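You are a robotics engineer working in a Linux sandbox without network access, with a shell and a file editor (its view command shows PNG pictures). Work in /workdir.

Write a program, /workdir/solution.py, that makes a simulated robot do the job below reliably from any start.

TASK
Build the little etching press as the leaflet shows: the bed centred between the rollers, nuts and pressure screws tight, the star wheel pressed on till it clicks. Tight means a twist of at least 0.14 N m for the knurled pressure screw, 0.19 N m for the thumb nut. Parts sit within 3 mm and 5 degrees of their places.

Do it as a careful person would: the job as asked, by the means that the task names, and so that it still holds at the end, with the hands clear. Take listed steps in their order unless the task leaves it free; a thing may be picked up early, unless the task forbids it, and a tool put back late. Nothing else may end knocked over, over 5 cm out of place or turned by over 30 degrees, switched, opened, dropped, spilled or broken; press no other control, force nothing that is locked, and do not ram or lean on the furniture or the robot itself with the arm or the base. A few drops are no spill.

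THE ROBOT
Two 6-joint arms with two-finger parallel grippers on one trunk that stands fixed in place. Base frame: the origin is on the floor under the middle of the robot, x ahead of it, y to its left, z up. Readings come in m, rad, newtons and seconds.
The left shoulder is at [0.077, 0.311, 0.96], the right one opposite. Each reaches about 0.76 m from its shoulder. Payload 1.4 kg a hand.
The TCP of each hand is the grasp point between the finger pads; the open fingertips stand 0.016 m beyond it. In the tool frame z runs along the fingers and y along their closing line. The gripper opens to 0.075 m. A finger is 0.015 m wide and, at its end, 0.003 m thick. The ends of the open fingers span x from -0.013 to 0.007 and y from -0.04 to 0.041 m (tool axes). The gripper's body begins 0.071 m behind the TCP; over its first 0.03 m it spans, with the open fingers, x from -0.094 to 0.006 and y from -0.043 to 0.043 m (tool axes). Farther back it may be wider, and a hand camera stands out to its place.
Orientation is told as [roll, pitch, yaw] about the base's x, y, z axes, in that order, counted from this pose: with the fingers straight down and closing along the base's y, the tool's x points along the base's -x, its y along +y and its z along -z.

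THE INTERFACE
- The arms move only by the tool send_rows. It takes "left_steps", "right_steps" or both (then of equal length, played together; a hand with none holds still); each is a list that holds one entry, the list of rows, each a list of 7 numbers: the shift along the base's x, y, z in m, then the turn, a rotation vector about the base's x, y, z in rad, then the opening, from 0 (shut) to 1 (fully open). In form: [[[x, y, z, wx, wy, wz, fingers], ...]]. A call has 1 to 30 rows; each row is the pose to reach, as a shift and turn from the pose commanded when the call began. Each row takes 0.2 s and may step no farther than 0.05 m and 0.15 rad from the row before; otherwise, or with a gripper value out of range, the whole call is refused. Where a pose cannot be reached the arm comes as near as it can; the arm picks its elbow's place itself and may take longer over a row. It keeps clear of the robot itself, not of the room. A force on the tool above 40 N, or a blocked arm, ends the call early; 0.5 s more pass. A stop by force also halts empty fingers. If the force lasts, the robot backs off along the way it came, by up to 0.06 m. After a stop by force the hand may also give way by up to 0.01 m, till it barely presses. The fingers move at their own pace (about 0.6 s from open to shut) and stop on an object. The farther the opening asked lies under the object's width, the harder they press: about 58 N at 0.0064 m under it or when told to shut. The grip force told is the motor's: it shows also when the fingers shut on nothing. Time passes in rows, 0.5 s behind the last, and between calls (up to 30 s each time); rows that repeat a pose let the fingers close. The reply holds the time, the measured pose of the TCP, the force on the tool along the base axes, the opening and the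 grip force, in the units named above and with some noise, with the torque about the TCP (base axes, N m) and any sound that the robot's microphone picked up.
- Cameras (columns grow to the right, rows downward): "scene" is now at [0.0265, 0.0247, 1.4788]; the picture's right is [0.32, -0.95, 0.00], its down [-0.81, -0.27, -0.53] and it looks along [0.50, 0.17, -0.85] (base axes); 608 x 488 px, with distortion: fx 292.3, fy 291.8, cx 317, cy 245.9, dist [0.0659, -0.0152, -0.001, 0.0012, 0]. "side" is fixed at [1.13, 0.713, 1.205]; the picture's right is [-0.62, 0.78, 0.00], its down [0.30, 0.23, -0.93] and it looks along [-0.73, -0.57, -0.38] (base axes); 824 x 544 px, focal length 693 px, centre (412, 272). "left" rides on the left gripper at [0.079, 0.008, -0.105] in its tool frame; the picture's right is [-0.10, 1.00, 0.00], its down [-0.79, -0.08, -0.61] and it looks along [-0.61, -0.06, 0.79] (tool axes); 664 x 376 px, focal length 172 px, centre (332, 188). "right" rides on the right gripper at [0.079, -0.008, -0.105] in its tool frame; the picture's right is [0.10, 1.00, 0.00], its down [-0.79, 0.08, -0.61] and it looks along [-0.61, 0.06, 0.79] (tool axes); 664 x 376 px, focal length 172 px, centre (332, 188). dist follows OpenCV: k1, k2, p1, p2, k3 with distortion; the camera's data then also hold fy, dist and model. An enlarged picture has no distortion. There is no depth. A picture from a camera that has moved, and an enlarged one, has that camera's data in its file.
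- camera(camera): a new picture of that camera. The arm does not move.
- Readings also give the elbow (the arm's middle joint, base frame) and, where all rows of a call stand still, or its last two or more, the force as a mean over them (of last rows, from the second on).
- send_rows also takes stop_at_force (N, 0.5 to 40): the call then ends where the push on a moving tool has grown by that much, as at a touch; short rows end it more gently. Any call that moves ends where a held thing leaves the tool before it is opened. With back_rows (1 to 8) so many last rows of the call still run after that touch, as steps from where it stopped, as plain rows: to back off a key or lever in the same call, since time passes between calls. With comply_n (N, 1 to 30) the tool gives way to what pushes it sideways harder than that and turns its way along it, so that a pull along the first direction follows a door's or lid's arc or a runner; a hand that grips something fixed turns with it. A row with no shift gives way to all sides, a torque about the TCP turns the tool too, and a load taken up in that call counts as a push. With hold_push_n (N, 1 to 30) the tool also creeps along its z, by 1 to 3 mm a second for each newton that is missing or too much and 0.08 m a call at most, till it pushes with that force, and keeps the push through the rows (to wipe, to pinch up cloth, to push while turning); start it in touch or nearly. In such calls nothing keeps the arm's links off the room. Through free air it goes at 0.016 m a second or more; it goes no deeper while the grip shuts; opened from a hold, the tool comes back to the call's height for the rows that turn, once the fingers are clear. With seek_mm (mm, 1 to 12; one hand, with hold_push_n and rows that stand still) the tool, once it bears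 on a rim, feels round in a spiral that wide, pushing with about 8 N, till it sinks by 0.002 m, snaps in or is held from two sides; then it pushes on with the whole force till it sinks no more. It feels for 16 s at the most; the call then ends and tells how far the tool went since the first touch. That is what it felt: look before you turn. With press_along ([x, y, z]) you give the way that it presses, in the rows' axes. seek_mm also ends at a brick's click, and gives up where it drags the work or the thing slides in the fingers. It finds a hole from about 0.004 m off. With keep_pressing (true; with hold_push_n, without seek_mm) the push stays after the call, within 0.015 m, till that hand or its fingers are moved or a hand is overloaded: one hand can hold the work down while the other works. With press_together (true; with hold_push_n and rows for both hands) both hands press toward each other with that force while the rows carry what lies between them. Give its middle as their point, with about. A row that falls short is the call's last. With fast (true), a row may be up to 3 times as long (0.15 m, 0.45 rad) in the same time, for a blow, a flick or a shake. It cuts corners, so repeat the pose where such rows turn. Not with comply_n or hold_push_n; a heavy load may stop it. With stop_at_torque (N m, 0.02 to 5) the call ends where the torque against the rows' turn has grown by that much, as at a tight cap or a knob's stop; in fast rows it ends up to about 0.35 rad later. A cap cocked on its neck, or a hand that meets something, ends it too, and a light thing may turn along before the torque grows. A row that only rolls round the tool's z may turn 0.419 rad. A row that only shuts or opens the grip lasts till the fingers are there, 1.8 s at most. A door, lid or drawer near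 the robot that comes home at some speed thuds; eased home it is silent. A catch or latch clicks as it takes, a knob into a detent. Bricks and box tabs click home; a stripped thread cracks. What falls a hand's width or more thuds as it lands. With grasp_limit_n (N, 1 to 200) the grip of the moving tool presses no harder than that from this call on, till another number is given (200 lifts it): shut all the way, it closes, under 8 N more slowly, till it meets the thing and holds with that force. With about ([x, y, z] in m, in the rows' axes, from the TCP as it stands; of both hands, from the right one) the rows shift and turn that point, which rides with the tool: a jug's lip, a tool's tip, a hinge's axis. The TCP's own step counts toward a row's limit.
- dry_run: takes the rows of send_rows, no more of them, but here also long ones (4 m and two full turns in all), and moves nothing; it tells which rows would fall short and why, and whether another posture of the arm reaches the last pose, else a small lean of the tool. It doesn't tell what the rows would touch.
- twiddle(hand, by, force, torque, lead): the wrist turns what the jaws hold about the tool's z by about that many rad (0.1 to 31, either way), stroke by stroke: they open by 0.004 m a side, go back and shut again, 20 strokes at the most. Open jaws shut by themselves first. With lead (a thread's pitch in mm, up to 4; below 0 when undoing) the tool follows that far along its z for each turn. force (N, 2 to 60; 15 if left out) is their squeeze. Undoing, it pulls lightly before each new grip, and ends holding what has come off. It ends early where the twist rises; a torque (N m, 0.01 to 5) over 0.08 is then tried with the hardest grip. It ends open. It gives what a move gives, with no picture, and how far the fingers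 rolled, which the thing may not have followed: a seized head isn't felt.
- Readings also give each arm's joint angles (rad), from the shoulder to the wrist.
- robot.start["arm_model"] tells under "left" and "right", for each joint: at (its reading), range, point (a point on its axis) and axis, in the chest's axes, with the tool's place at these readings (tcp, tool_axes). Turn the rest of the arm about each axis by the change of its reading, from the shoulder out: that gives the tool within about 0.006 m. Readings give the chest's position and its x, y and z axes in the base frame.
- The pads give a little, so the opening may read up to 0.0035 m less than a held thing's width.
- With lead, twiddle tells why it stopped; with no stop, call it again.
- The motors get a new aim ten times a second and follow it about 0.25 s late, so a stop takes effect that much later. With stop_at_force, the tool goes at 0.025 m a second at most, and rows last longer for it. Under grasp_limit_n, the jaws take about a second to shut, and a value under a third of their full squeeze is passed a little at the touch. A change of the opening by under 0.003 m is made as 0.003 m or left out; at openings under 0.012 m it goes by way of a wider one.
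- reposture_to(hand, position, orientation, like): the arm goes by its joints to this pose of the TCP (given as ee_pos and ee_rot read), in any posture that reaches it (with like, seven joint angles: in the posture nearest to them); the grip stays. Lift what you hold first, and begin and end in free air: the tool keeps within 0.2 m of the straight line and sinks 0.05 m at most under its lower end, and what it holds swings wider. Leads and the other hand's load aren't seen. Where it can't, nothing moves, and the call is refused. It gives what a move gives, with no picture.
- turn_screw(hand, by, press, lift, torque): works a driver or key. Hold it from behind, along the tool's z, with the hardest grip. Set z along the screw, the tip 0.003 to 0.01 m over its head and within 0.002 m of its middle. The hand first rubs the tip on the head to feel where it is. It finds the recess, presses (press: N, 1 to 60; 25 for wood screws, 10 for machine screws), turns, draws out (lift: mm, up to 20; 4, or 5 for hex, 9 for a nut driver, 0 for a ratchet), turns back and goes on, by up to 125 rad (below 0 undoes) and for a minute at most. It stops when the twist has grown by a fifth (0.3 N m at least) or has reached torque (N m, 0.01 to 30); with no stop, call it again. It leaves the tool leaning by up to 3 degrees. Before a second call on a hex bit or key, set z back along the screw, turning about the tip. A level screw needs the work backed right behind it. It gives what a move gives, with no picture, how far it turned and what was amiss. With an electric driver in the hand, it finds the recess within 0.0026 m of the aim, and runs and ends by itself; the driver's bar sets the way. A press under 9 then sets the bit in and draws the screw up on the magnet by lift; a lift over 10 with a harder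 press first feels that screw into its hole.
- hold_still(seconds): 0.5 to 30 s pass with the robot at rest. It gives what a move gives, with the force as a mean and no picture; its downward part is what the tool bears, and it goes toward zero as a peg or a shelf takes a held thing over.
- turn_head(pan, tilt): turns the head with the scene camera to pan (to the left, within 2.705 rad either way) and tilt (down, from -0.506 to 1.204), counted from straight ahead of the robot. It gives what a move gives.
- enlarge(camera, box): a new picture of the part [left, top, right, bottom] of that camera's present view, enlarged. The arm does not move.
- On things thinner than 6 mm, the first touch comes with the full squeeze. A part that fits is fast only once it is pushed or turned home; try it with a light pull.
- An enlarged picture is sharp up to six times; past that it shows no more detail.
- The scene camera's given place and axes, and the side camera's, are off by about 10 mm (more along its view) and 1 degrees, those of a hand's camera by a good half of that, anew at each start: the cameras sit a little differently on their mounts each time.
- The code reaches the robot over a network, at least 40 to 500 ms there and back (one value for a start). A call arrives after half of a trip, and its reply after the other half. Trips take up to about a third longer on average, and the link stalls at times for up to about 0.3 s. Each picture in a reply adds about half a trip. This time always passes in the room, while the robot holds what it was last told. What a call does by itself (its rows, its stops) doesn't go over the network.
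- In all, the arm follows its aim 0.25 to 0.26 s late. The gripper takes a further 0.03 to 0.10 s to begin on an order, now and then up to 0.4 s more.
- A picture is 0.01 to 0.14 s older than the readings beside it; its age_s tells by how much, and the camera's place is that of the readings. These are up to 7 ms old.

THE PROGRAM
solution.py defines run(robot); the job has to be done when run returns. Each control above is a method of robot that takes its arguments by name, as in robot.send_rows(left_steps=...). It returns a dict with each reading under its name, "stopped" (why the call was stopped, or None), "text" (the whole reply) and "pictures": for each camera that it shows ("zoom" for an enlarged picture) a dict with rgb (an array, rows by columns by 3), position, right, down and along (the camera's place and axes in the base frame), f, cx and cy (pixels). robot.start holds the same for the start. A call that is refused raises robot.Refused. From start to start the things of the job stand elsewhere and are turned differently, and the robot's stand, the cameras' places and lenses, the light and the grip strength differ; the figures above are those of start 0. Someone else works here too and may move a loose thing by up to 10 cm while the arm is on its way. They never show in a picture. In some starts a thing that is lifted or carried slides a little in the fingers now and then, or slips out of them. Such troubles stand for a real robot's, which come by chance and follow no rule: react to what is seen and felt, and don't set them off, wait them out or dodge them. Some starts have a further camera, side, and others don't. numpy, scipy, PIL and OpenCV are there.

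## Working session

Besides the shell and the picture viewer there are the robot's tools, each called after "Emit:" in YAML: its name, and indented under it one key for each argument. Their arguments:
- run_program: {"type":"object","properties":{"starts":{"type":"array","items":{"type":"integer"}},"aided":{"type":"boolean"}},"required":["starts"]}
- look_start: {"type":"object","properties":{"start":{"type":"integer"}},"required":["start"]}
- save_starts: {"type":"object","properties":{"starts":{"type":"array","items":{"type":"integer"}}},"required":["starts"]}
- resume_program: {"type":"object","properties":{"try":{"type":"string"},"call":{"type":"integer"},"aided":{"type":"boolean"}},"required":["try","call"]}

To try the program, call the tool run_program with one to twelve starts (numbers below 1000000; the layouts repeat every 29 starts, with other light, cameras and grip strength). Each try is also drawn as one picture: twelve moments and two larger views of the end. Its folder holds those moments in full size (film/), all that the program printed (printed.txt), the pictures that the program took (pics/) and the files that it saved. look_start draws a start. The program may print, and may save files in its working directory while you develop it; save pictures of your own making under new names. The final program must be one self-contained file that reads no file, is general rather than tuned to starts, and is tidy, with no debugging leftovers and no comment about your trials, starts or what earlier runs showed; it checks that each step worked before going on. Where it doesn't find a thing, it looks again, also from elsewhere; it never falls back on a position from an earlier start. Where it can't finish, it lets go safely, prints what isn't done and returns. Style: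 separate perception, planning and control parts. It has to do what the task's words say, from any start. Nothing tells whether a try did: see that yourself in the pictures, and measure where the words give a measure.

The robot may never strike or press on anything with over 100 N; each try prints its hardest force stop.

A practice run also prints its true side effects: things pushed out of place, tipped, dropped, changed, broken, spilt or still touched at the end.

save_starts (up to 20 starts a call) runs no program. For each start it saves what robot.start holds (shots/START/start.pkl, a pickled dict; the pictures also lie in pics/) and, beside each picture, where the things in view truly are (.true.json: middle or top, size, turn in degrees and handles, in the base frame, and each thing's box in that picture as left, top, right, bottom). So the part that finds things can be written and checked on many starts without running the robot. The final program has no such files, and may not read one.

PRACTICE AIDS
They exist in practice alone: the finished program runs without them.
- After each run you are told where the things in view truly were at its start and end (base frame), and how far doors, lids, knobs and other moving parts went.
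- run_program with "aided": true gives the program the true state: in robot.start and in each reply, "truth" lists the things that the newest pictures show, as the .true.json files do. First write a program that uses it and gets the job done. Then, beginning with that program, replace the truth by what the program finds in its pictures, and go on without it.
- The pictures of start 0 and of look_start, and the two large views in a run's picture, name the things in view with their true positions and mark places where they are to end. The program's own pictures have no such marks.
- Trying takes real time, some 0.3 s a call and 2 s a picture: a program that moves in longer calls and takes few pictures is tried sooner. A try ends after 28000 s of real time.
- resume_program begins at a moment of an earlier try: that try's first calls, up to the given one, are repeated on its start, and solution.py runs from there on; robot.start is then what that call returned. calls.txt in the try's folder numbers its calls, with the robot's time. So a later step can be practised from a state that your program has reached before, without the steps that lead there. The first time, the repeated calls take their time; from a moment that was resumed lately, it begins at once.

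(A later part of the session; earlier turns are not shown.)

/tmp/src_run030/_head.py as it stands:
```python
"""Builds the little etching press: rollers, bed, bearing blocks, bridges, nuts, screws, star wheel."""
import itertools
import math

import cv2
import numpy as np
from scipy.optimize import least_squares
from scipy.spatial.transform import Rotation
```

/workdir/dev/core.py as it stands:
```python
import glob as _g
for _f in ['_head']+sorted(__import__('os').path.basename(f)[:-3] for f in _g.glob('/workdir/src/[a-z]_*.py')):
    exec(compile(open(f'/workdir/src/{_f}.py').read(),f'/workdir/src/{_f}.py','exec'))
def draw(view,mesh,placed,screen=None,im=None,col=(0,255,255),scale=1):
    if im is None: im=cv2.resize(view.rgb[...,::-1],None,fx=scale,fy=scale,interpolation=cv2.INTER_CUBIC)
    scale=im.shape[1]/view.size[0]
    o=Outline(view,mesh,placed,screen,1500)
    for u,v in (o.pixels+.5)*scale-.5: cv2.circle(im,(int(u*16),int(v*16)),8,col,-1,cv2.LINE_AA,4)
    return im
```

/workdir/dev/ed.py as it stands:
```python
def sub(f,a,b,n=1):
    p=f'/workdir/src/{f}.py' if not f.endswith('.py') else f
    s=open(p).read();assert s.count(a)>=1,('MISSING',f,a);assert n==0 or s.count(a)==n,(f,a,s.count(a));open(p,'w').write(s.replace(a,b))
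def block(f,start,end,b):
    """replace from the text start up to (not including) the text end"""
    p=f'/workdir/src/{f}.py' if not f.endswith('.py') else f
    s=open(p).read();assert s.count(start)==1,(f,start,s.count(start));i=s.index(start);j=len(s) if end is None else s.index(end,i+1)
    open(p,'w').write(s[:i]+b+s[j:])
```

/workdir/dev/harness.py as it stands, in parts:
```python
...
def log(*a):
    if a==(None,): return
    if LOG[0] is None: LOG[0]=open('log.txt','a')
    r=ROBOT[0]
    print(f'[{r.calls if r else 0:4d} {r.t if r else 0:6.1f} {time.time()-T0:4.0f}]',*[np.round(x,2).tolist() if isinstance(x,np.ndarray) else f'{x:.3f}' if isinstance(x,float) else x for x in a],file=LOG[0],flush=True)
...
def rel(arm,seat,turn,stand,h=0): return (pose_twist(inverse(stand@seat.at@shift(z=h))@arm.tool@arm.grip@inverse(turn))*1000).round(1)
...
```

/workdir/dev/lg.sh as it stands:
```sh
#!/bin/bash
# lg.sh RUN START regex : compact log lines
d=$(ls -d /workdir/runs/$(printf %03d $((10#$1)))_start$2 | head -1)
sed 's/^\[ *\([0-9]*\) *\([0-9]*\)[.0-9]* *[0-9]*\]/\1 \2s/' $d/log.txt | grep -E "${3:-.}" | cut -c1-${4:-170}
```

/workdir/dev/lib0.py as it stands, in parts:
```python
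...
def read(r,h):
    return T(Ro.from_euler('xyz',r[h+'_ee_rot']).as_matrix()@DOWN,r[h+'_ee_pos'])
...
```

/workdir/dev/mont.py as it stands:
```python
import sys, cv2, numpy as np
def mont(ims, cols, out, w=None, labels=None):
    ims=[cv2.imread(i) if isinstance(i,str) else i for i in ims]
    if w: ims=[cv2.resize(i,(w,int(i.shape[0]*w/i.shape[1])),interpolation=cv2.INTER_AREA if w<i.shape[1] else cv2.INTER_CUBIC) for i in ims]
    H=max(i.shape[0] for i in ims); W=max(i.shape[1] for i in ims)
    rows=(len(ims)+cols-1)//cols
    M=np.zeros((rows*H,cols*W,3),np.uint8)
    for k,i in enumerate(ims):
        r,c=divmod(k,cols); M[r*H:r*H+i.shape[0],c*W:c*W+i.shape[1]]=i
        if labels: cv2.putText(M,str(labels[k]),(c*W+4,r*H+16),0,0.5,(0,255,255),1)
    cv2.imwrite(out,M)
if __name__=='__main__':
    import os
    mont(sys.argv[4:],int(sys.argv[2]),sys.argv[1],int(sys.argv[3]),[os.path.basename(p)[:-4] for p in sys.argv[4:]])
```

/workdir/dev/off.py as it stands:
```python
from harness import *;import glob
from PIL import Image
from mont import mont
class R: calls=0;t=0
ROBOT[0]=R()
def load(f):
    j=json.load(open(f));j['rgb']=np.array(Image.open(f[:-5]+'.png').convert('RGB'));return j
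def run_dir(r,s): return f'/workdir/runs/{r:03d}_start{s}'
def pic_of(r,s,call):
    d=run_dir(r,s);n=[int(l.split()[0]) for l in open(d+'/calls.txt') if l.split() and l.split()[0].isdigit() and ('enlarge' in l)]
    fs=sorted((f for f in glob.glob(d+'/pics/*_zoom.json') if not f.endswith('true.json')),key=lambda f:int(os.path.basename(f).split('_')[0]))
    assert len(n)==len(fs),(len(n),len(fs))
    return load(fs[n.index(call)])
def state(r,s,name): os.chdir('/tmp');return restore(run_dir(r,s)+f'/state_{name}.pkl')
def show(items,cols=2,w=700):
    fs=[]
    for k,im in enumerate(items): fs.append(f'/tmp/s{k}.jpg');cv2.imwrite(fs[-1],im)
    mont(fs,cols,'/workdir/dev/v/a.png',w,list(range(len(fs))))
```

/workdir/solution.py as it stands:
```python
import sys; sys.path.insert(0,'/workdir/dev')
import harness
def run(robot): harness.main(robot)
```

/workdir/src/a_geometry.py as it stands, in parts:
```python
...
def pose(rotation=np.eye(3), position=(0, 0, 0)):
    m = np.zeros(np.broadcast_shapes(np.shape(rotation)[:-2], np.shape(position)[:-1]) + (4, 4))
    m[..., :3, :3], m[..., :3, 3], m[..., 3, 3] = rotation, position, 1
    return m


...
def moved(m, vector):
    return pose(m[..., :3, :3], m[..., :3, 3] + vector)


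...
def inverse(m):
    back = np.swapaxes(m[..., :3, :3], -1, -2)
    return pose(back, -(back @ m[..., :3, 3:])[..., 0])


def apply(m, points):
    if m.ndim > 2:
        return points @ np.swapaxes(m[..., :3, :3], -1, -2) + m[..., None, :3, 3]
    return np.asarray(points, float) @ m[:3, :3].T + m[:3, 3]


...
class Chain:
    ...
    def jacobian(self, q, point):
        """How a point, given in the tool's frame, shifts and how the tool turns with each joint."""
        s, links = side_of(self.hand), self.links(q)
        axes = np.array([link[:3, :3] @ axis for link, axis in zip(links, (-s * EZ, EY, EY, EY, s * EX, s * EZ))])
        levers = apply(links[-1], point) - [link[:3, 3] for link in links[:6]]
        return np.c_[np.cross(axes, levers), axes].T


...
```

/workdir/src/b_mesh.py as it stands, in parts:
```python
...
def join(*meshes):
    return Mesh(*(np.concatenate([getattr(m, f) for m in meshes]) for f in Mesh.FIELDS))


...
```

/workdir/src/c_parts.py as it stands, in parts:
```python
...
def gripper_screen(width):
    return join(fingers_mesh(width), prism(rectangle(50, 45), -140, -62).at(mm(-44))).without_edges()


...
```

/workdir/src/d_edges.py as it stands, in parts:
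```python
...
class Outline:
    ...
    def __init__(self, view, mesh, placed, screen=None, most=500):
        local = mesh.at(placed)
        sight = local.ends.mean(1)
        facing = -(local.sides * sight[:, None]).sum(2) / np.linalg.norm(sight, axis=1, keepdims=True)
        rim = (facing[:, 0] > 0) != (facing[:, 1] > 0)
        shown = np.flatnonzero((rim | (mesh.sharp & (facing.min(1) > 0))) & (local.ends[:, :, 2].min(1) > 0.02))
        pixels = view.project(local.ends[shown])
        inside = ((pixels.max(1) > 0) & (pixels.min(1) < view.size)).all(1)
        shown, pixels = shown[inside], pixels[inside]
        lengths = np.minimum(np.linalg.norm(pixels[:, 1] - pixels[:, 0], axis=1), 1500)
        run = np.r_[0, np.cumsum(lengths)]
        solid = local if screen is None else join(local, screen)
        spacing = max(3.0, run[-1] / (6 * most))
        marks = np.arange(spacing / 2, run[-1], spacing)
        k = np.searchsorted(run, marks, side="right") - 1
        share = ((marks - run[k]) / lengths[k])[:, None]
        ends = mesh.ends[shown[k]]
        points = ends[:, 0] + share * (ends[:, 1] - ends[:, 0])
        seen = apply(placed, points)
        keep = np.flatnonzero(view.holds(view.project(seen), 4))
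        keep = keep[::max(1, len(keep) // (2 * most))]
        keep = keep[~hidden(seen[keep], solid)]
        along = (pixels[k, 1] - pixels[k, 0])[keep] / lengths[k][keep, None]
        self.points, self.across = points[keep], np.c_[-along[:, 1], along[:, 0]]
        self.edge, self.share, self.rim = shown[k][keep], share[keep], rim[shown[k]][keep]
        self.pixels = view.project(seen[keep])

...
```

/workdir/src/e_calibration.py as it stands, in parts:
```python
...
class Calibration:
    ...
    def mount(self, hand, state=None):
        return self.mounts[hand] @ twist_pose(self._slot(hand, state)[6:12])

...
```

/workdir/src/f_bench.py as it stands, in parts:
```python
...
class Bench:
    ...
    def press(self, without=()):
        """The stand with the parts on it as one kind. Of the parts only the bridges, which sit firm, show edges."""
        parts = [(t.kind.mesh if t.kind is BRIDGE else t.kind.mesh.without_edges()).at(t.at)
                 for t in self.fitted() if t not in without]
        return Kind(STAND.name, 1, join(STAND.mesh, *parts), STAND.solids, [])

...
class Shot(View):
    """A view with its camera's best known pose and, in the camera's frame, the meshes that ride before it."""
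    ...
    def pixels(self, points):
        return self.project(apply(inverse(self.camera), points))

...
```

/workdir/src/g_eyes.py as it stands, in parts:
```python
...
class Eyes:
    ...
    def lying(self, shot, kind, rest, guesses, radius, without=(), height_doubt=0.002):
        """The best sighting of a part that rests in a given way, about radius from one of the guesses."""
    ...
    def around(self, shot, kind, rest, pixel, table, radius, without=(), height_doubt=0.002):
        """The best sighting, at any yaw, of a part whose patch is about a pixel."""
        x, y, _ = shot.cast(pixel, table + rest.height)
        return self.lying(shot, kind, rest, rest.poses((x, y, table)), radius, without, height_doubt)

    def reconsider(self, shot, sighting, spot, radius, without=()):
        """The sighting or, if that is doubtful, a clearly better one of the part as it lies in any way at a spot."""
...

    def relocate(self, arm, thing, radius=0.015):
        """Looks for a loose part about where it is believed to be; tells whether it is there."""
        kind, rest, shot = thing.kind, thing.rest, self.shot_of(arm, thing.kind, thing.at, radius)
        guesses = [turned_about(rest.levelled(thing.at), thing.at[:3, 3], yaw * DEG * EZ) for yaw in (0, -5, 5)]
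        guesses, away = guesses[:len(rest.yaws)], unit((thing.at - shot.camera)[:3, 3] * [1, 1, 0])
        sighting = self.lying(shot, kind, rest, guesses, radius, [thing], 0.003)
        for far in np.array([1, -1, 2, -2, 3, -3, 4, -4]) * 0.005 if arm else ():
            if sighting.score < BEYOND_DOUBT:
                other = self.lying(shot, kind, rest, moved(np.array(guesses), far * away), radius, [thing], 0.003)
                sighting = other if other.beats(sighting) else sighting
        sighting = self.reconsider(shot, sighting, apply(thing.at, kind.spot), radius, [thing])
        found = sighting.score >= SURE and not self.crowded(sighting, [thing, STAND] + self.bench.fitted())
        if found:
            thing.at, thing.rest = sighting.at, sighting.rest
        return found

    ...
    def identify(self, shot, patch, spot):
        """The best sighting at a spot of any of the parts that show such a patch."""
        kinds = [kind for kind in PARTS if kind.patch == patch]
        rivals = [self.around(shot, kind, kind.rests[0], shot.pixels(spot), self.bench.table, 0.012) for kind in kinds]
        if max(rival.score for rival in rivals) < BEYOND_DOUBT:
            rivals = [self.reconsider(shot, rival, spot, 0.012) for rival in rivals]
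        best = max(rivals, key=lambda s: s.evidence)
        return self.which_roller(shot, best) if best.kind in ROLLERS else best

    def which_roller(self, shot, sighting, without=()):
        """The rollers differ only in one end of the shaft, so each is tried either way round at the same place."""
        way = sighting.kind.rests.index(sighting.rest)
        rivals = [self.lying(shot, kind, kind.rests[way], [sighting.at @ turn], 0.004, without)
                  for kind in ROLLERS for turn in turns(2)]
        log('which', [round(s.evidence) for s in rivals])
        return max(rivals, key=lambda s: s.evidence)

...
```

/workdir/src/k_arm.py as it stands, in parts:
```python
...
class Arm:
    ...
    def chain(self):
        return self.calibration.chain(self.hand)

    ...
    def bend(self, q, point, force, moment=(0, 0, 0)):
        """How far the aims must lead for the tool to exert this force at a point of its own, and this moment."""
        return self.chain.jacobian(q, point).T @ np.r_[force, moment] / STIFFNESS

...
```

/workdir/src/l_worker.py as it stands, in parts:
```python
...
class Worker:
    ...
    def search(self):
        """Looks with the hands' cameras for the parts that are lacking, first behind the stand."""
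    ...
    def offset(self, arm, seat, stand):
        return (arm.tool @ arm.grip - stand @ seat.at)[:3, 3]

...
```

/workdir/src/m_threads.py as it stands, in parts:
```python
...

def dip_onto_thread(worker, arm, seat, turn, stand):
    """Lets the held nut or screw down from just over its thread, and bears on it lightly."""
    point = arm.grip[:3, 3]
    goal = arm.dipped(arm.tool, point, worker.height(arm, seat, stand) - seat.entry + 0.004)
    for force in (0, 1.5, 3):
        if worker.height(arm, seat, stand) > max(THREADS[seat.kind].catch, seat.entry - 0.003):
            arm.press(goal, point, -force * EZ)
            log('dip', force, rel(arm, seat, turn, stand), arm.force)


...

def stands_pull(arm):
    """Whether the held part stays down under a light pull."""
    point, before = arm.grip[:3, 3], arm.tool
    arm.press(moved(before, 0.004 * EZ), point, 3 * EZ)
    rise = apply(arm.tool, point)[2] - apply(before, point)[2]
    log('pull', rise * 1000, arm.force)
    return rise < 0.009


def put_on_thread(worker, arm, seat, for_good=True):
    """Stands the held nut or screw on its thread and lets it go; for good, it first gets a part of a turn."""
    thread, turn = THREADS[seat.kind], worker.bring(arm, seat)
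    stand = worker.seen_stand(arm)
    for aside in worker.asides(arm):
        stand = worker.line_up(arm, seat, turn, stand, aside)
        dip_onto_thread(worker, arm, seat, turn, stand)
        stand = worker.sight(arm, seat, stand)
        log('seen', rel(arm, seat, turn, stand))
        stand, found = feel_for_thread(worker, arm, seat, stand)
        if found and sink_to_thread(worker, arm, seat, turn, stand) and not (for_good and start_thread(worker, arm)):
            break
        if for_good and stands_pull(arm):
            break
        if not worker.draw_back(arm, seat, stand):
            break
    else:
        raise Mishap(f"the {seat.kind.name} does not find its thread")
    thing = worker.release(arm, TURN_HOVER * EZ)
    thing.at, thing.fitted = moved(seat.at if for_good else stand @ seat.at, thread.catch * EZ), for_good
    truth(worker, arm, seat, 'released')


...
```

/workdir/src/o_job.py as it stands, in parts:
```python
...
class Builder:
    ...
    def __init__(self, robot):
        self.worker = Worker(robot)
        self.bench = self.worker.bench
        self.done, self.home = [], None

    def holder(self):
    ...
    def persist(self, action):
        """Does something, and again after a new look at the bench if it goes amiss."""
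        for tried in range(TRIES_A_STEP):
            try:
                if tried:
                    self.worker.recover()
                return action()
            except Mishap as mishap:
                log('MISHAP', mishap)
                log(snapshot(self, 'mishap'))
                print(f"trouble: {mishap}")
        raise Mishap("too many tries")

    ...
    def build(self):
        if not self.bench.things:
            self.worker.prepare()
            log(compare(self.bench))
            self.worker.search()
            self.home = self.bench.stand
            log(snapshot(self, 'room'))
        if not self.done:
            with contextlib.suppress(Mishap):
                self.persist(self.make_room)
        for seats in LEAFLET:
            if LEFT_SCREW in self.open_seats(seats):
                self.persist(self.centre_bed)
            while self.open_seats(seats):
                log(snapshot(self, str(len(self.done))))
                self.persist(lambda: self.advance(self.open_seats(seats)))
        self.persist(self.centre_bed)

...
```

```bash
cd /workdir; cat dev/harness.py | cut -c1-220
```

```text
"""dev only: logging of fits, state snapshots for resume_program"""
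import core,os,pickle,io,time,json,sys
from core import *
LOG=[None];N=[0];T0=time.time();ROBOT=[None]
def log(*a):
    if a==(None,): return
    if LOG[0] is None: LOG[0]=open('log.txt','a')
    r=ROBOT[0]
    print(f'[{r.calls if r else 0:4d} {r.t if r else 0:6.1f} {time.time()-T0:4.0f}]',*[np.round(x,2).tolist() if isinstance(x,np.ndarray) else f'{x:.3f}' if isinstance(x,float) else x for x in a],file=LOG[0],flush=True)
core.log=log
SEEN={}
def watch(T):
    for t in T:
        if t['name'] in ('press stand','press bed'):
            v=np.r_[np.array(t['centre'])*1000,t['yaw']];o=SEEN.get(t['name'])
            if (o is None or np.abs(v-o).max()>1.5) and (t['name']=='press stand' or abs(v[2]-841)<2): log('MOVED',t['name'],v);SEEN[t['name']]=v
class Abort(BaseException): pass
class Counted:
    def __init__(s,r,calls=0): s._r=r;s.calls=calls;s.t=r.start.get('time_s',0);s.start=r.start;s.Refused=r.Refused;s.truth=r.start.get('truth')
    def __getattr__(s,n):
        f=getattr(s._r,n)
        def g(**k):
            out=f(**k);s.calls+=1;s.t=out.get('time_s',s.t)
            if out.get('truth') is not None: s.truth=out['truth'];watch(s.truth)
            for key in out:
                if 'out of reach' in key: log('SHORT',key[:5],out[key])
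            if out.get('stopped'): log('STOP',out['stopped'])
            for l in out.get('text','').split('\n') if n!='enlarge' else ():
                if l and not l.startswith(('left','right','time_s','chest','head pan')) and not out.get('stopped'): log('TEXT',l[:200])
            odd=[k for k in out if not k.startswith(('left','right','time_s','chest','head pan','text','pictures','stopped','truth'))]
            return out
        return g
def save(shot,mesh,placed,screen,tag,fit=None):
    os.makedirs('ov',exist_ok=True);N[0]+=1
    im=draw(shot,mesh,placed,screen);cv2.putText(im,tag,(4,im.shape[0]-8),0,.6,(255,255,255),2)
    cv2.imwrite(f'ov/{N[0]:04d}.jpg',im,[1,88]);return N[0]
_track=Eyes.track
def track(s,shot,mesh,predict,play,screen,sure=SURE):
    before=predict(s.calibration.state);f=_track(s,shot,mesh,predict,play,screen,sure)
    tag=f'{shot.name} {f.score:.2f} n{f.count} f{shot.f:.0f}'
    log('track',save(shot,mesh,f.placed,screen,tag),tag,'innov',(pose_twist(inverse(before)@f.placed)*1000).round(1),'resid',(pose_twist(inverse(predict(s.calibration.state))@f.placed)*1000).round(1));return f
Eyes.track=track
_lying=Eyes.lying
def lying(s,shot,kind,rest,guesses,radius,without=(),*a,**k):
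    r=_lying(s,shot,kind,rest,guesses,radius,without,*a,**k)
    if (shot.f>1000 or shot.name!='scene') and (r.score>.45 or len(guesses)<4 and not rest.turn.any()):
        tag=f'{shot.name} {kind.name} r{norm(rest.turn)/DEG:.0f} {r.score:.2f} e{r.evidence:.0f} f{shot.f:.0f}'
        log('lying',save(shot,kind.mesh,inverse(shot.camera)@r.at,shot.screen(s.bench,kind,r.at,without),tag),tag,(r.at[:3,3]*1000).round(1),'%.1f'%(yaw_of(r.at)/DEG))
    return r
Eyes.lying=lying
KINDS={k.name:k for k in PARTS+(STAND,HOLDER,CRADLE)}
SEATS=[s for g in LEAFLET for s in g]
def snapshot(obj,name):
    if name=='mishap': name+=str(ROBOT[0].calls);MISHAPS.append(len(obj.done))
    class P(pickle.Pickler):
        def persistent_id(s,o): return 'robot' if isinstance(o,Counted) else o.name if isinstance(o,Kind) else 'seat%d'%SEATS.index(o) if isinstance(o,Seat) else None
    with open(f'state_{name}.pkl','wb') as f: P(f).dump((ROBOT[0].calls,obj))
    log('SNAPSHOT',name,'call',ROBOT[0].calls)
    if MISHAPS.count(len(obj.done))>=4 or 'stop%s'%name in open('/workdir/dev/flags.txt').read().split(): raise Abort
MISHAPS=[]
def restore(path):
    class U(pickle.Unpickler):
        def persistent_load(s,i): return ROBOT[0] if i=='robot' else SEATS[int(i[4:])] if i.startswith('seat') else KINDS[i]
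    calls,obj=U(open(path,'rb')).load()
    if ROBOT[0]: ROBOT[0].calls=calls
    return obj
def wrap_robot(r): ROBOT[0]=Counted(r);return ROBOT[0]
def start_number(): return int(os.getcwd().split('start')[-1].split('_')[0])
def compare(bench):
    from layouts import layout
    L=layout(start_number());S=[m for k,m in L if k is STAND][0];W=S@inverse(bench.stand)
    log('stand err',(pose_twist(inverse(S)@bench.stand)*1000).round(1))
    for k,m in L:
        c=[W@t.at for t in bench.things if t.kind is k]
        if k is STAND: continue
        if not c: log('MISSING',k.name,m[:3,3]);continue
        a=min(c,key=lambda a:norm(apply(a,k.middle)-apply(m,k.middle)));log(' ',k.name,((apply(a,k.middle)-apply(m,k.middle))*1000).round(1),'%.1f'%(wrap(yaw_of(a)-yaw_of(m),math.pi)/DEG))
_closely=Eyes.closely
def closely(s,shot,mesh,at,spread,screen,radius):
    fits=[];_r=core.refine
    def refine(*a,**k): fits.append(_r(*a,**k));return fits[-1]
    core.refine=refine
    try: r=_closely(s,shot,mesh,at,spread,screen,radius)
    finally: core.refine=_r
    f=max(fits,key=lambda f:f.score);name=[k.name for k in KINDS.values() if k.mesh is mesh]
    tag=f'{shot.name} {name[0] if name else ""} {f.score:.2f} n{f.count} f{shot.f:.0f}'
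    log('close',save(shot,mesh,f.placed if r is None else inverse(shot.camera)@r,screen,tag),tag,None if r is None else (pose_twist(inverse(at)@r)*1000).round(1));return r
Eyes.closely=closely
def resumed():
    """the snapshot named in /workdir/dev/resume.txt, if this run begins later than time 0"""
    if ROBOT[0].start.get('time_s',0)<1: return None
    path=open('/workdir/dev/resume.txt').read().strip();log('RESUME',path);return restore(path)
_follow=Arm.follow
def follow(s,postures,opening=None,lead=0.0,free=True,hold=1,**o):
    q0=s.q;r=_follow(s,postures,opening,lead,free,hold,**o);f=lambda v:' '.join('%5.0f'%x for x in v*1000)
    with open('moves.txt','a') as F: print(ROBOT[0].calls,s.hand[0],len(postures),int(free),'q',f(s.q),'| step',f(postures[-1]-q0),'| err',f(s.q-postures[-1]),'| bias',f(s.bias),file=F)
    return r
Arm.follow=follow

def truth(w,arm,seat,tag):
    r=ROBOT[0]
    if r.start.get('truth') is None and r.truth is None or tag not in open('/workdir/dev/flags.txt').read().split(): return
    at=w.bench.stand@seat.at;w.eyes.shot_of(arm,seat.kind,at,.012)
    T=[t for t in (r.truth or []) if seat.kind.name.split()[-1] in t['name'] and norm(np.array(t['centre'])-apply(at,seat.kind.middle))<.04 and 'holder' not in t['name']]
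    log('TRUTH',tag,[(t['centre'],t['yaw'],t['tilt']) for t in T],'F',arm.force,'M',arm.moment,'w %.4f'%arm.width,arm.reply[arm.hand+'_grasp_force'])
core.truth=truth

def rel(arm,seat,turn,stand,h=0): return (pose_twist(inverse(stand@seat.at@shift(z=h))@arm.tool@arm.grip@inverse(turn))*1000).round(1)
core.rel=rel

core.snapshot=snapshot;core.compare=compare
def main(robot):
    robot=wrap_robot(robot);old=resumed()
    if old is not None:
        def init(s,r): s.__dict__.update(old.__dict__)
        core.Builder.__init__=init
    try:
        if 'exp' in open('/workdir/dev/flags.txt').read().split():
            import exp;return exp.main(old)
        core.run(robot)
    except Abort: log('ABORT')
    except Exception:
        import traceback;log(traceback.format_exc());raise
```

```bash
cd /workdir/dev; cat > t_flip.py <<'E'
from off import *
import re,harness
harness.save=lambda *a,**k:0
core.log=harness.log=lambda *a:None
def near_state(r,s,call):
    best=None
    for l in open(run_dir(r,s)+'/log.txt'):
        m=re.search(r'SNAPSHOT (\S+) call (\d+)',l)
        if m and (best is None or int(m[2])<=call): best=m[1]
    return state(r,s,best)
if __name__=='__main__':
  for r,s in [(48,55),(48,27),(48,45),(48,47),(48,48),(48,24),(48,54),(46,11),(46,20),(47,18),(47,19)]:
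    seen=set()
    for l in open(run_dir(r,s)+'/log.txt'):
        m=re.match(r'\[ *(\d+).*lying \d+ (\w+) thumb nut r0 ([.\d]+) e(\d+) f\d+ (\[.*\])',l)
        if not m or float(m[3])<.62 or m[1] in seen: continue
        seen.add(m[1]);call=int(m[1]);b=near_state(r,s,call);e=b.worker.eyes
        try: p=pic_of(r,s,call)
        except Exception as x: print(x);continue
        name=m[2];near=[] if name=='scene' else [gripper_screen(.042).at(inverse(e.calibration.mount(name)))]
        shot=Shot(p,name,e.calibration,near);at=pose(position=np.array(eval(m[5]))/1000)
        W=[t for t in b.bench.things if t.kind is NUT]
        a=e.lying(shot,NUT,NUT.rests[0],[at],.01,W,.003)
        o=e.around(shot,NUT,NUT.rests[3],shot.pixels(apply(a.at,NUT.spot)),b.bench.table,.004,W,.003)
        print(r,s,call,name,'up %.2f e%.0f  down %.2f e%.0f'%(a.score,a.evidence,o.score,o.evidence),'<<<' if o.evidence>a.evidence else '',flush=True)
E
timeout 550 python t_flip.py > /tmp/flip.txt 2>&1; wc -l /tmp/flip.txt; grep "<<<" /tmp/flip.txt; awk '{d=$6-$9; print d, $0}' /tmp/flip.txt | sort -n | head -24 | cut -d' ' -f2-
```

```text
119 /tmp/flip.txt
48 55 865 scene up 0.82 e35  down 0.83 e55 <<<
48 55 869 left up 0.72 e60  down 0.76 e92 <<<
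48 27 560 scene up 0.56 e4  down 0.54 e6 <<<
48 24 422 scene up 0.79 e29  down 0.81 e47 <<<
48 24 617 right up 0.65 e42  down 0.72 e78 <<<
47 18 1200 scene up 0.69 e5  down 0.56 e8 <<<
48 24 617 right up 0.65 e42  down 0.72 e78 <<<
48 55 869 left up 0.72 e60  down 0.76 e92 <<<
48 24 422 scene up 0.79 e29  down 0.81 e47 <<<
47 18 521 scene up 0.54 e8  down 0.55 e7 
48 55 865 scene up 0.82 e35  down 0.83 e55 <<<
47 18 502 right up 0.00 e-0  down 0.00 e-0 
47 18 757 right up 0.00 e-0  down 0.00 e-0 
47 18 758 right up 0.00 e-0  down 0.00 e-0 
47 18 827 right up 0.00 e-0  down 0.00 e-0 
47 18 1272 scene up 0.57 e9  down 0.56 e8 
48 27 560 scene up 0.56 e4  down 0.54 e6 <<<
47 18 1094 right up 0.92 e9  down 0.87 e8 
48 27 605 left up 0.29 e-8  down 0.22 e-17 
47 18 1200 scene up 0.69 e5  down 0.56 e8 <<<
47 18 919 left up 0.92 e28  down 0.74 e25 
47 18 1021 left up 0.92 e28  down 0.73 e26 
47 18 1091 left up 0.93 e28  down 0.73 e26 
47 18 1024 right up 0.91 e18  down 0.69 e15 
47 18 846 left up 0.80 e69  down 0.57 e34 
47 18 943 left up 0.80 e67  down 0.55 e27 
47 18 1010 right up 0.86 e37  down 0.60 e20 
48 24 523 right up 0.75 e62  down 0.49 e11 
48 27 608 right up 0.96 e11  down 0.70 e8 
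46 11 388 left up 0.79 e67  down 0.51 e17 
```

```bash
cd /workdir; dev/lg.sh 048 24 "MISHAP|TRANSFER thumb|ADDED thumb|righting|DONE thumb|width|lifted" 120 | sed -n 14,60p
```

```text
197 356s lifted [2.2, -0.3, -0.8, 2.4, 8.9, -0.4] [-0.3, -1.0, -2.3] [0.01, -0.02, -0.02] [0.57, -1.34, 1.29, 9.22, 1.97
229 416s width 0.021 [-1.3, -0.4, 0.0]
230 419s lifted [5.4, 0.1, 2.8, 0.6, 16.1, -2.0] [1.2, 1.1, -3.0] [0.0, -0.03, -0.04] [-0.43, 9.92, -2.32, 8.53, 0.39, 0
271 486s width 0.021 [0.4, -0.4, 0.8]
272 489s lifted [-3.6, -0.3, -4.3, -4.3, -3.3, 6.1] [0.6, 0.1, -2.1] [-0.01, -0.02, 0.0] [-0.86, -48.48, 78.35, -36.38, 
295 525s TRANSFER thumb nut left 1.074  None tilt 35.000
306 547s width 0.024 [0.8, 0.1, -0.3]
307 550s lifted [3.2, 1.0, 1.4, -1.3, 16.2, 3.3] [0.9, -0.2, -1.1] [0.01, -0.04, -0.03] [-1.83, 8.2, -9.02, 16.48, -5.29
398 758s DONE thumb nut [44.0, 59.0]
398 758s TRANSFER thumb nut right 1.074  None tilt 35.000
410 785s width 0.024 [-0.2, 0.7, 0.3]
413 790s lifted [-1.2, 0.9, -0.9, -0.2, -4.0, 0.1] [1.0, 0.9, 0.4] [0.03, 0.02, -0.02] [2.17, -3.58, 0.6, -0.85, 1.58, 1
413 790s MISHAP the thumb nut is not in the hand
422 800s ADDED thumb nut [506.32, -290.1, 738.91] [0.0, 0.0, 0.0] 0.768
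423 800s TRANSFER thumb nut right 1.074  None tilt 35.000
432 822s width 0.024 [-0.1, -0.7, -0.7]
433 825s lifted [-0.5, -0.5, -0.1, 2.3, 1.0, 3.3] [0.4, -0.5, -1.2] [0.01, -0.03, 0.0] [-1.43, -0.1, -2.76, 4.29, 1.11, 
521 1033s DONE thumb nut [44.0, -59.0]
521 1033s TRANSFER thumb nut right 1.169  None tilt 20.000
528 1049s width 0.024 [-0.6, 0.3, -0.1]
529 1051s lifted [0.3, -0.2, -0.4, 0.9, 4.0, 1.8] [-0.1, 0.8, -1.5] [0.01, -0.06, -0.05] [-0.69, 0.15, -2.84, 6.73, 0.19
615 1254s DONE thumb nut [-44.0, -59.0]
615 1254s TRANSFER thumb nut right 1.012  None tilt 45.000
617 1261s MISHAP the thumb nut does not lie as it seemed to
625 1271s righting 78
625 1271s TRANSFER thumb nut right 1.197 makeshift [0.4, -0.25] tilt 135.000
639 1302s width 0.024 [-0.8, -0.6, 0.1]
640 1305s lifted [-1.1, -0.5, 0.1, 1.4, 0.0, 1.4] [1.0, 0.4, -2.2] [0.03, 0.02, 0.02] [-1.11, -0.38, -3.93, 4.32, 0.64, 
648 1321s TRANSFER thumb nut right 0.949  None tilt 55.000
662 1348s width 0.024 [0.0, 0.9, 0.2]
663 1351s lifted [-0.3, 1.0, 1.2, -7.5, -1.3, -2.7] [-0.7, 0.0, -1.3] [0.0, -0.03, 0.0] [-1.51, 4.77, -3.04, 6.08, -1.61
753 1564s DONE thumb nut [-44.0, 59.0]
780 1620s width 0.028 [-0.5, -0.2, 0.1]
781 1622s lifted [-0.1, 0.1, -0.2, -1.5, 4.0, -1.0] [0.3, 0.1, -0.9] [0.02, -0.01, 0.01] [-0.3, 1.28, -5.5, 8.15, -1.92,
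875 1857s width 0.028 [-0.8, -0.8, -0.3]
876 1860s lifted [0.9, 0.3, -0.1, 0.3, 7.0, -0.2] [0.3, 0.8, -0.4] [0.0, 0.0, 0.0] [0.85, 2.14, -5.5, 10.35, 0.86, 0.41]
975 2092s width 0.026 [-0.8, -0.6, -0.1]
976 2095s lifted [3.7, -0.2, 0.2, 0.8, 15.0, 1.2] [1.7, 1.7, -1.1] [0.01, 0.01, -0.02] [-0.13, 3.07, -2.66, 14.63, 0.24,
```

```bash
cd /workdir/dev; cat > t_pull.py <<'E'
from t_flip import *
out=[]
for d in sorted(glob.glob('/workdir/runs/04[3-8]_start*')):
    r,s=int(d.split('/')[-1][:3]),d.split('start')[-1]
    if not s.isdigit() or not os.path.exists(d+'/state_room.pkl'): continue
    s=int(s)
    try: b=state(r,s,'room')
    except Exception as x: print(d,x);continue
    mv={int(l.split()[0]):l for l in open(d+'/moves.txt')}
    L=open(d+'/log.txt').readlines()
    for i,l in enumerate(L):
        m=re.match(r'\[ *(\d+).*\] pull (\S+) (\[.*\])',l)
        if not m: continue
        w=mv[int(m[1])].split();hand='left' if w[1]=='l' else 'right';q=np.array(w[5:11],float)/1000
        J=b.worker.arms[hand].chain.jacobian(q,PINCH)[2];exp=4+3000*(J*J/STIFFNESS).sum()
        nxt=[x for x in L[i+1:i+4] if 'TRUTH' in x]
        out.append((float(m[2])/exp,float(m[2]),exp,eval(m[3])[2],r,s,int(m[1]),re.search(r'0\.9\d+\], \S+ \d+',nxt[0])[0] if nxt and '0.9' in nxt[0] else ''))
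out.sort()
print(len(out))
for k,o in enumerate(out):
    if .24<o[0]<.85 or k%25==0: print('%.2f rise %.1f exp %.1f F %.1f'%o[:4],*o[4:])
E
python t_pull.py
```

```text
279
0.06 rise 0.9 exp 16.2 F -6.2 46 10 393 0.915], -78.0, 0
0.10 rise 3.0 exp 31.0 F -7.7 44 7 460 0.915], -87.0, 0
0.12 rise 3.7 exp 30.9 F -7.6 47 26 1140 
0.13 rise 3.1 exp 23.6 F -3.7 44 5 611 0.915], -79.0, 0
0.16 rise 4.8 exp 29.4 F -7.3 47 16 1228 
0.21 rise 7.9 exp 37.5 F -2.3 47 26 1424 
0.24 rise 7.0 exp 29.2 F -6.7 47 16 1342 
0.26 rise 7.9 exp 30.2 F -7.6 47 16 1329 
0.26 rise 9.8 exp 37.6 F -5.8 47 26 1436 
0.26 rise 9.1 exp 34.9 F -7.6 47 25 1566 
0.27 rise 7.9 exp 29.3 F -2.8 47 16 1210 
0.28 rise 9.0 exp 31.8 F -4.1 47 16 1275 
0.29 rise 6.6 exp 22.7 F -6.8 47 18 1804 
0.29 rise 9.0 exp 30.6 F -3.1 47 16 1316 
0.29 rise 7.3 exp 25.0 F -7.5 47 16 1435 
0.31 rise 9.2 exp 29.3 F -3.0 47 16 1139 
0.34 rise 10.5 exp 31.2 F -3.1 47 16 1111 
0.34 rise 7.7 exp 22.3 F -2.6 47 18 1791 
0.36 rise 7.9 exp 22.0 F -0.8 47 24 1990 
0.36 rise 9.3 exp 25.6 F -3.3 47 16 1415 
0.48 rise 6.3 exp 13.2 F -0.7 48 27 540 0.914], -33.0, 58
0.57 rise 12.4 exp 22.0 F -1.2 47 24 1934 
0.59 rise 21.3 exp 36.3 F -1.4 47 25 1549 
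0.71 rise 18.2 exp 25.7 F -1.3 48 55 904 
0.71 rise 20.4 exp 28.8 F -1.3 44 7 1029 
0.73 rise 18.6 exp 25.5 F -0.9 48 55 971 
0.82 rise 21.1 exp 25.8 F -1.5 48 55 940 
0.82 rise 28.3 exp 34.5 F -0.4 47 18 1908 
0.83 rise 28.8 exp 34.8 F -1.4 47 18 2213 
0.83 rise 21.6 exp 26.0 F -1.4 48 55 925 
0.83 rise 25.2 exp 30.2 F -0.7 46 11 1088 
0.83 rise 21.4 exp 25.7 F -1.6 48 55 1026 
0.84 rise 25.7 exp 30.7 F -0.1 46 11 1117 
0.84 rise 22.0 exp 26.1 F -2.6 48 55 1011 
0.84 rise 29.3 exp 34.7 F -0.4 47 18 2015 
0.84 rise 29.9 exp 35.4 F -1.1 47 18 2099 
0.85 rise 30.1 exp 35.4 F -0.1 47 18 2418 
0.85 rise 21.4 exp 25.2 F -0.4 48 55 960 
0.90 rise 27.1 exp 30.1 F -0.1 48 48 935 
0.95 rise 18.3 exp 19.4 F -1.1 47 24 2187 
1.00 rise 19.3 exp 19.2 F -0.7 47 24 2205 
1.05 rise 23.8 exp 22.6 F -1.4 47 24 1846 
1.14 rise 20.5 exp 18.0 F -0.4 47 24 2437 
```

```bash
cd /workdir/dev; python - <<'E'
from ed import *
block('m_threads','def stands_pull(arm):','def put_on_thread','''def stands_pull(arm):
    """Whether the held part stays down under a light pull."""
    point, before = arm.grip[:3, 3], arm.tool
    free_rise = 0.004 + arm.chain.jacobian(arm.q, point)[2] @ arm.bend(arm.q, point, 3 * EZ)
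    arm.press(moved(before, 0.004 * EZ), point, 3 * EZ)
    rise = apply(arm.tool, point)[2] - apply(before, point)[2]
    log('pull', rise * 1000, arm.force, free_rise * 1000)
    return rise < 0.3 * free_rise


''')
sub('g_eyes','''    def relocate(self, arm, thing, radius=0.015):''','''    def which_way_up(self, shot, sighting, without=()):
        """A nut on its head differs from an upright one only in its collar, so both are tried at the same place."""
        if sighting.rest is not NUT.rests[0]:
            return sighting
        pixel = shot.pixels(apply(sighting.at, NUT.spot))
        other = self.around(shot, NUT, NUT.rests[-1], pixel, self.bench.table, 0.004, without, 0.003)
        return other if other.score > sighting.score - 0.05 and other.evidence > sighting.evidence + 5 else sighting

    def relocate(self, arm, thing, radius=0.015):''')
sub('g_eyes','''        sighting = self.reconsider(shot, sighting, apply(thing.at, kind.spot), radius, [thing])
''','''        sighting = self.reconsider(shot, sighting, apply(thing.at, kind.spot), radius, [thing])
        sighting = self.which_way_up(shot, sighting, [thing])
''')
sub('g_eyes','''if best.kind in ROLLERS else best
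''','''if best.kind in ROLLERS else self.which_way_up(shot, best)
''')
sub('g_eyes','def which_roller(self, shot, sighting, without=()):','def which_roller(self, shot, sighting):')
sub('g_eyes','''[sighting.at @ turn], 0.004, without)
                  for kind''','''[sighting.at @ turn], 0.004)
                  for kind''')
E
cat ../src/_head.py core.py; cat ../src/h_room.py
```

```text
"""Builds the little etching press: rollers, bed, bearing blocks, bridges, nuts, screws, star wheel."""
import contextlib
import itertools
import math

import cv2
import numpy as np
from scipy.optimize import least_squares
from scipy.spatial.transform import Rotation
import glob as _g
for _f in ['_head']+sorted(__import__('os').path.basename(f)[:-3] for f in _g.glob('/workdir/src/[a-z]_*.py')):
    exec(compile(open(f'/workdir/src/{_f}.py').read(),f'/workdir/src/{_f}.py','exec'))
def draw(view,mesh,placed,screen=None,im=None,col=(0,255,255),scale=1):
    if im is None: im=cv2.resize(view.rgb[...,::-1],None,fx=scale,fy=scale,interpolation=cv2.INTER_CUBIC)
    scale=im.shape[1]/view.size[0]
    o=Outline(view,mesh,placed,screen,1500)
    for u,v in (o.pixels+.5)*scale-.5: cv2.circle(im,(int(u*16),int(v*16)),8,col,-1,cv2.LINE_AA,4)
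    return im
# ======================================================================================
# Planning: how much room the arm has
# ======================================================================================
def finger_balls():
    """Balls (x, y, z, radius in mm) that fill a finger whose inner face is at y = 0."""
    heights, backs, halves = (-52, -39, -19, 1, 14.4), (-92, -60, -38, -19, -5), (10.5, 8, 4.4, 2.5, 1.6)
    balls = []
    for z in (14.4, 10, 5, -1, -8, -17, -27, -39, -52):
        radius, back = np.interp(z, heights, halves), np.interp(z, heights, backs)
        count = int((7 - back) / max(1.4 * radius, 6.5)) + 1
        balls += [(x, radius + 0.05 * (14 - z), z, radius) for x in np.linspace(back + radius, 7 - radius, count)]
    return np.array(balls) / 1000


FINGER_BALLS = finger_balls()
BODY_BALLS = np.array([(x, y, -77, 11) for x in np.linspace(-81, -6, 6) for y in (-34, 34)]
                      + [(x, y, -70, 5) for x in (-90, 1) for y in np.linspace(-38, 38, 11)]
                      + [(x, y, -77, 11) for x in (-81, -6) for y in (-17, 0, 17)]
                      + [(-44, 0, z, 34) for z in (-100, -135, -170)] + [(-76, 0, -100, 19)]
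                      + [(x, 3, -120, 9) for x in np.linspace(-2, 62, 6)] + [(87, 9, -119, 22)]) / 1000
LINK_BALLS = ((2, np.array([(x, 0, 60, 42) for x in (60, 110, 160, 205, 245)]) / 1000),
              (3, np.array([(0, 0, -37, 42), (50, 0, -74, 36), (75, 0, -74, 36)]) / 1000))
STEADY_ELBOW = 1.0


def hand_balls(hand, width):
    one = FINGER_BALLS + [0, width / 2, 0, 0]
    return np.concatenate([one, one * [1, -1, 1, 1], BODY_BALLS * [1, side_of(hand), 1, 1]])


def solid_balls(solids):
    """Balls that roughly fill the solids."""
    balls = []
    for frame, half, grown in solids:
        half = half + [grown, grown, 0]
        radius = max(half.min(), 0.006)
        lines = [np.linspace(-1, 1, int(h / radius) + 1) * (h - radius) if h > radius else [0] for h in half]
        balls += [np.r_[apply(frame, p), radius] for p in itertools.product(*lines)]
    return np.array(balls)


def placed_solids(kind, at):
    return [(at @ frame, half, grown) for frame, half, grown in kind.solids]


def gaps(points, solid):
    frame, half, grown = solid
    over = np.abs((points - frame[:3, 3]) @ frame[:3, :3]) - half
    across = np.hypot(*np.maximum(over[:, :2], 0).T) + np.minimum(over[:, :2].max(1), 0) - grown
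    return np.hypot(np.maximum(across, 0), np.maximum(over[:, 2], 0)) + np.minimum(np.maximum(across, over[:, 2]), 0)


class Room:
    """The table's height and the solids on it."""
    FAR = 0.03

    def __init__(self, table, solids):
        self.table, self.solids = table, solids

    def gap(self, centres, radii):
        """For each set of balls the least gap to a solid, up to FAR."""
        points, radii = centres.reshape(-1, 3), np.broadcast_to(radii, centres.shape[:-1]).ravel()
        least = np.full(len(points), self.FAR)
        low, high = points.min(0) - 0.07, points.max(0) + 0.07
        for solid in self.solids:
            frame, half, grown = solid
            extent = np.abs(frame[:3, :3]) @ (half + [grown, grown, 0])
            if (frame[:3, 3] + extent < low).any() or (frame[:3, 3] - extent > high).any():
                continue
            near = np.flatnonzero(points[:, 2] - radii < frame[2, 3] + extent[2] + self.FAR)
            least[near] = np.minimum(least[near], gaps(points[near], solid) - radii[near])
        return least.reshape(centres.shape[:-1]).min(-1)

    def clearance(self, chain, q, balls):
        """For each posture the gap of the arm, with these balls on its tool, to the solids and to the table."""
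        links = chain.links(q)
        groups = [(links[-1], balls)] + [(links[k], some) for k, some in LINK_BALLS]
        centres = np.concatenate([apply(m, some[:, :3]) for m, some in groups], -2)
        radii = np.concatenate([some[:, 3] for _, some in groups])
        return self.gap(centres, radii), (centres[..., 2] - radii).min(-1) - self.table

    def ease(self, chain, tools, width, way, ample=0.005):
        """From 0 (impossible) to 1: how freely the hand gets to each tool pose by the shift way, backwards."""
        flat, balls = tools.reshape(-1, 4, 4), hand_balls(chain.hand, width)
        ends = [chain.joints(moved(flat, way * share)) for share in (0, 1)]
        result = np.clip(np.min([np.minimum(chain.margin(q) / 0.25, (q[:, 2] - JOINT_LOW[2]) / STEADY_ELBOW)
                                 for q in ends], 0), 0, 1) ** 0.5
        for share in np.linspace(0, 1, int(norm(way) / 0.008) + 2):
            left = np.flatnonzero(result > 0)
            if len(left):
                beside, under = self.clearance(chain, chain.joints(moved(flat[left], way * share)), balls)
                result[left] = np.minimum(result[left], np.clip(beside / ample, 0, 1) * (under > -0.001))
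        return result.reshape(tools.shape[:-2])

    def route(self, chain, start, goal, balls):
        """Postures from start to goal, over the things on the table."""
        best = None
        for height in self.table + np.array([0, 0.08, 0.14, 0.2, 0.24, 0.28, 0.32]):
            path = densified(chain, [start, raised(chain, start, height), raised(chain, goal, height), goal], 0.008)
            gap = np.minimum(*self.clearance(chain, path, balls))
            run = np.arange(len(path)) * 0.008
            wanted = np.minimum(0.022, np.minimum(gap[0] + 0.25 * run, gap[-1] + 0.25 * run[::-1])) - 0.002
            spare = (gap - wanted).min()
            if best is None or spare > best[0] + 0.001:
                best = spare, path
            if spare >= 0:
                break
        return best[1]


def raised(chain, q, height):
    """The posture with the tool lifted to a height, drawn in and leaning outward as far as that takes."""
    tool = chain.tool(q)
    if tool[2, 3] >= height:
        return q
    outward = rot_z(chain.bearing(tool[:3, 3]))
    lean, back = (a.ravel() for a in np.meshgrid(np.arange(5) * 0.12, np.arange(25) * 0.01))
    places = np.r_[tool[:2, 3], height] - back[:, None] * outward[:, 0]
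    postures = chain.joints(pose(outward @ rot_y(-lean) @ outward.T @ tool[:3, :3], places))
    return postures[np.argmin(back + 0.15 * lean + 10 * np.maximum(0.08 - chain.margin(postures), 0))]


def path_lengths(chain, path):
    """The length run up to each posture; a turn of the tool by 3 rad counts as 1 m."""
    tools = chain.tool(path)
    distance, angle = apart(tools[:-1], tools[1:])
    return np.r_[0, np.cumsum(np.maximum(distance, angle / 3) + 1e-9)]


def resampled(path, run, marks):
    return np.stack([np.interp(marks, run, joint) for joint in np.transpose(path)], -1)


def densified(chain, postures, step):
    """Evenly spaced postures on the straight lines, in joint space, through those given."""
    fine = resampled(postures, np.arange(len(postures)), np.linspace(0, len(postures) - 1, 20 * len(postures) - 19))
    run = path_lengths(chain, fine)
    return resampled(fine, run, np.linspace(0, run[-1], int(run[-1] / step) + 2))
```

```bash
cd /workdir; for d in runs/03[0-9]_start* runs/04[0-68]_start*; do [ -f $d/log.txt ] || continue; n=$(grep -c "TRANSFER" $d/log.txt); s=$(grep -E "TRANSFER|MISHAP.*(left the tool|not in the hand)" $d/log.txt | grep -B1 MISHAP | grep TRANSFER | sed 's/.*TRANSFER //' | awk '{printf "%s_%s ", $1,$2}'); [ -n "$s" ] && echo "$(basename $d) n=$n: $s"; done; ls -d runs/03[0-9]_start* runs/04[0-68]_start* | wc -l
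```

```text
039_start20 n=5: bed_left 
041_start20 n=3: bed_left 
041_start21 n=16: bridge_left 
042_start13 n=15: pressure_screw 
044_start20 n=7: bed_left 
044_start5 n=15: star_wheel 
046_start10 n=16: bed_left 
046_start12 n=5: bearing_block 
046_start20 n=18: thumb_nut 
048_start12 n=16: thumb_nut 
048_start24 n=17: thumb_nut 
048_start55 n=20: bearing_block bridge_left thumb_nut star_wheel 
64
```

View /workdir/runs/048_start55/film/11_3069s.png

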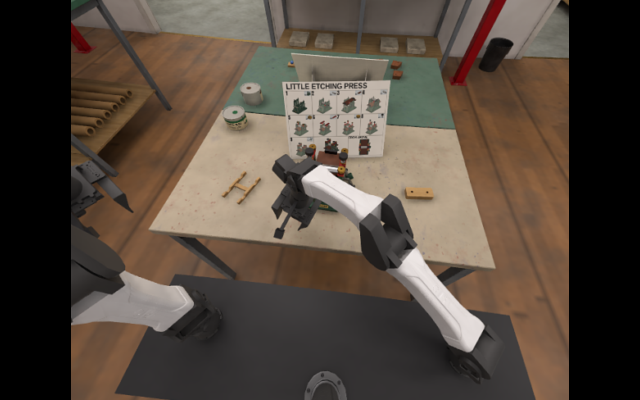

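```bash
cd /workdir/dev; cat > make.py <<'E'
"""builds the self-contained solution from src/"""
import glob,re,ast,sys,collections
parts=[open('/workdir/src/_head.py').read()]+[open(f).read() for f in sorted(glob.glob('/workdir/src/[a-z]_*.py'))]
s='\n\n\n'.join(p.strip('\n') for p in parts)+'\n'
s=''.join(l for l in s.splitlines(True) if not re.match(r'\s*(log|truth)\(',l))
out=[];lines=s.splitlines(True);i=0
while i<len(lines):
    l=lines[i]
    if l.rstrip().endswith('# resume'):
        ind=len(l)-len(l.lstrip());i+=1
        while lines[i].strip() and len(lines[i])-len(lines[i].lstrip())>ind: out.append(lines[i][4:]);i+=1
        continue
    out.append(l);i+=1
s=''.join(out);tree=ast.parse(s)
open(sys.argv[1] if len(sys.argv)>1 else '/tmp/final.py','w').write(s)
uses=collections.Counter(n.id for n in ast.walk(tree) if isinstance(n,ast.Name) and isinstance(n.ctx,ast.Load))
uses.update(n.attr for n in ast.walk(tree) if isinstance(n,ast.Attribute) and isinstance(n.ctx,ast.Load))
for n in ast.walk(tree):
    if isinstance(n,(ast.FunctionDef,ast.ClassDef)) and not uses[n.name] and not n.name.startswith('__') and n.name!='run': print('unused def',n.name)
    if isinstance(n,ast.Attribute) and isinstance(n.ctx,ast.Store) and not uses[n.attr]: print('unused attr',n.attr)
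    if isinstance(n,ast.FunctionDef):
        loads={m.id for m in ast.walk(n) if isinstance(m,ast.Name) and isinstance(m.ctx,ast.Load)}
        for v in {m.id for m in ast.walk(n) if isinstance(m,ast.Name) and isinstance(m.ctx,ast.Store)}|{a.arg for a in n.args.args}:
            if v not in loads and v not in('_','self'): print('unused local',n.name,v)
for n in tree.body:
    for m in ast.walk(n) if isinstance(n,ast.Assign) else ():
        if isinstance(m,ast.Name) and isinstance(m.ctx,ast.Store) and not uses[m.id]: print('unused global',m.id)
    for a in n.names if isinstance(n,(ast.Import,ast.ImportFrom)) else ():
        if not uses[a.asname or a.name]: print('unused import',a.name)
import builtins
g={};exec(compile(s,'final','exec'),g)
stores={m.id for m in ast.walk(tree) if isinstance(m,ast.Name) and not isinstance(m.ctx,ast.Load)}|{m.arg for m in ast.walk(tree) if isinstance(m,ast.arg)}|{m.name for m in ast.walk(tree) if isinstance(m,(ast.FunctionDef,ast.ExceptHandler))}
print('undefined',{m.id for m in ast.walk(tree) if isinstance(m,ast.Name)}-stores-set(g)-set(dir(builtins)))
print(len(s.splitlines()),'lines; long:',[k+1 for k,l in enumerate(s.splitlines()) if len(l)>122])
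E
python - <<'E'
from ed import *
sub('o_job','        if not self.bench.things:\n','        if not self.bench.things:  # resume\n')
sub('o_job','        if not self.done:\n','        if not self.done:  # resume\n')
E
python make.py
```

```text
unused local dip_onto_thread turn
unused attr edge
unused import least_squares
undefined set()
2765 lines; long: [481, 544, 1175, 1265, 2140]
```

```bash
cd /workdir/dev; grep -n "\.share\b\|\.rim\b\|\.edge\b" ../src/*.py harness.py; python - <<'E'
from ed import *
sub('_head','from scipy.optimize import least_squares\n','')
sub('d_edges','        self.edge, self.share, self.rim = shown[k][keep], share[keep], rim[shown[k]][keep]\n','')
sub('m_threads','def dip_onto_thread(worker, arm, seat, turn, stand):','def dip_onto_thread(worker, arm, seat, stand):')
sub('m_threads','dip_onto_thread(worker, arm, seat, turn, stand)','dip_onto_thread(worker, arm, seat, stand)')
sub('m_threads',"log('dip', force, rel(arm, seat, turn, stand), arm.force)","log('dip', force, worker.offset(arm, seat, stand) * 1000, arm.force)")
sub('o_job','''        self.done, self.home = [], None
''','''        self.done, self.home, self.troubles = [], None, (Mishap, robot.Refused, ValueError)
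''')
sub('o_job','''            except Mishap as mishap:
                log('MISHAP', mishap)''','''            except self.troubles as mishap:
                log('MISHAP', mishap, '' if isinstance(mishap, Mishap) else __import__('traceback').format_exc())''')
sub('o_job','''        except Mishap as mishap:
            print(f"stopped''','''        except builder.troubles as mishap:
            print(f"stopped''')
E
python make.py; for n in 480 543 1173 1263 2138; do sed -n ${n}p /tmp/final.py; done
```

```text
../src/d_edges.py:73:        self.edge, self.share, self.rim = shown[k][keep], share[keep], rim[shown[k]][keep]
undefined set()
2763 lines; long: [480, 543, 1173, 1263, 2138]
        self.alike, self.axis, self.grasps, self.width, self.spot = alike, axis, grasps, width / 1000, patch[3] / 1000 * EZ
    rod(7.7, 0, 15.5, mm(54.5)), rod(7.7, 0, 15.5, mm(0, 54.5))), [upright(90, 8)], ("green", 250, 1400, 16), turns(36), 2,
                other = search(shot, mesh, scattered(placed, width * spread, count), radius, screen, lambda _: prior, 2 + width)
            found = [s for shot in shots for s in self.candidates(shot, bench.lacking(), rests)] if bench.lacking() else []
        goal = spot @ grasps[middling(resting_ease(self.bench.room(), arm.chain, spot, grasps, arm.width + RELEASE_SPARE))]
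```

```bash
cd /workdir/dev; python make.py /workdir/solution.py
```

```text
undefined set()
2763 lines; long: [480, 543, 1173, 1263, 2138]
```

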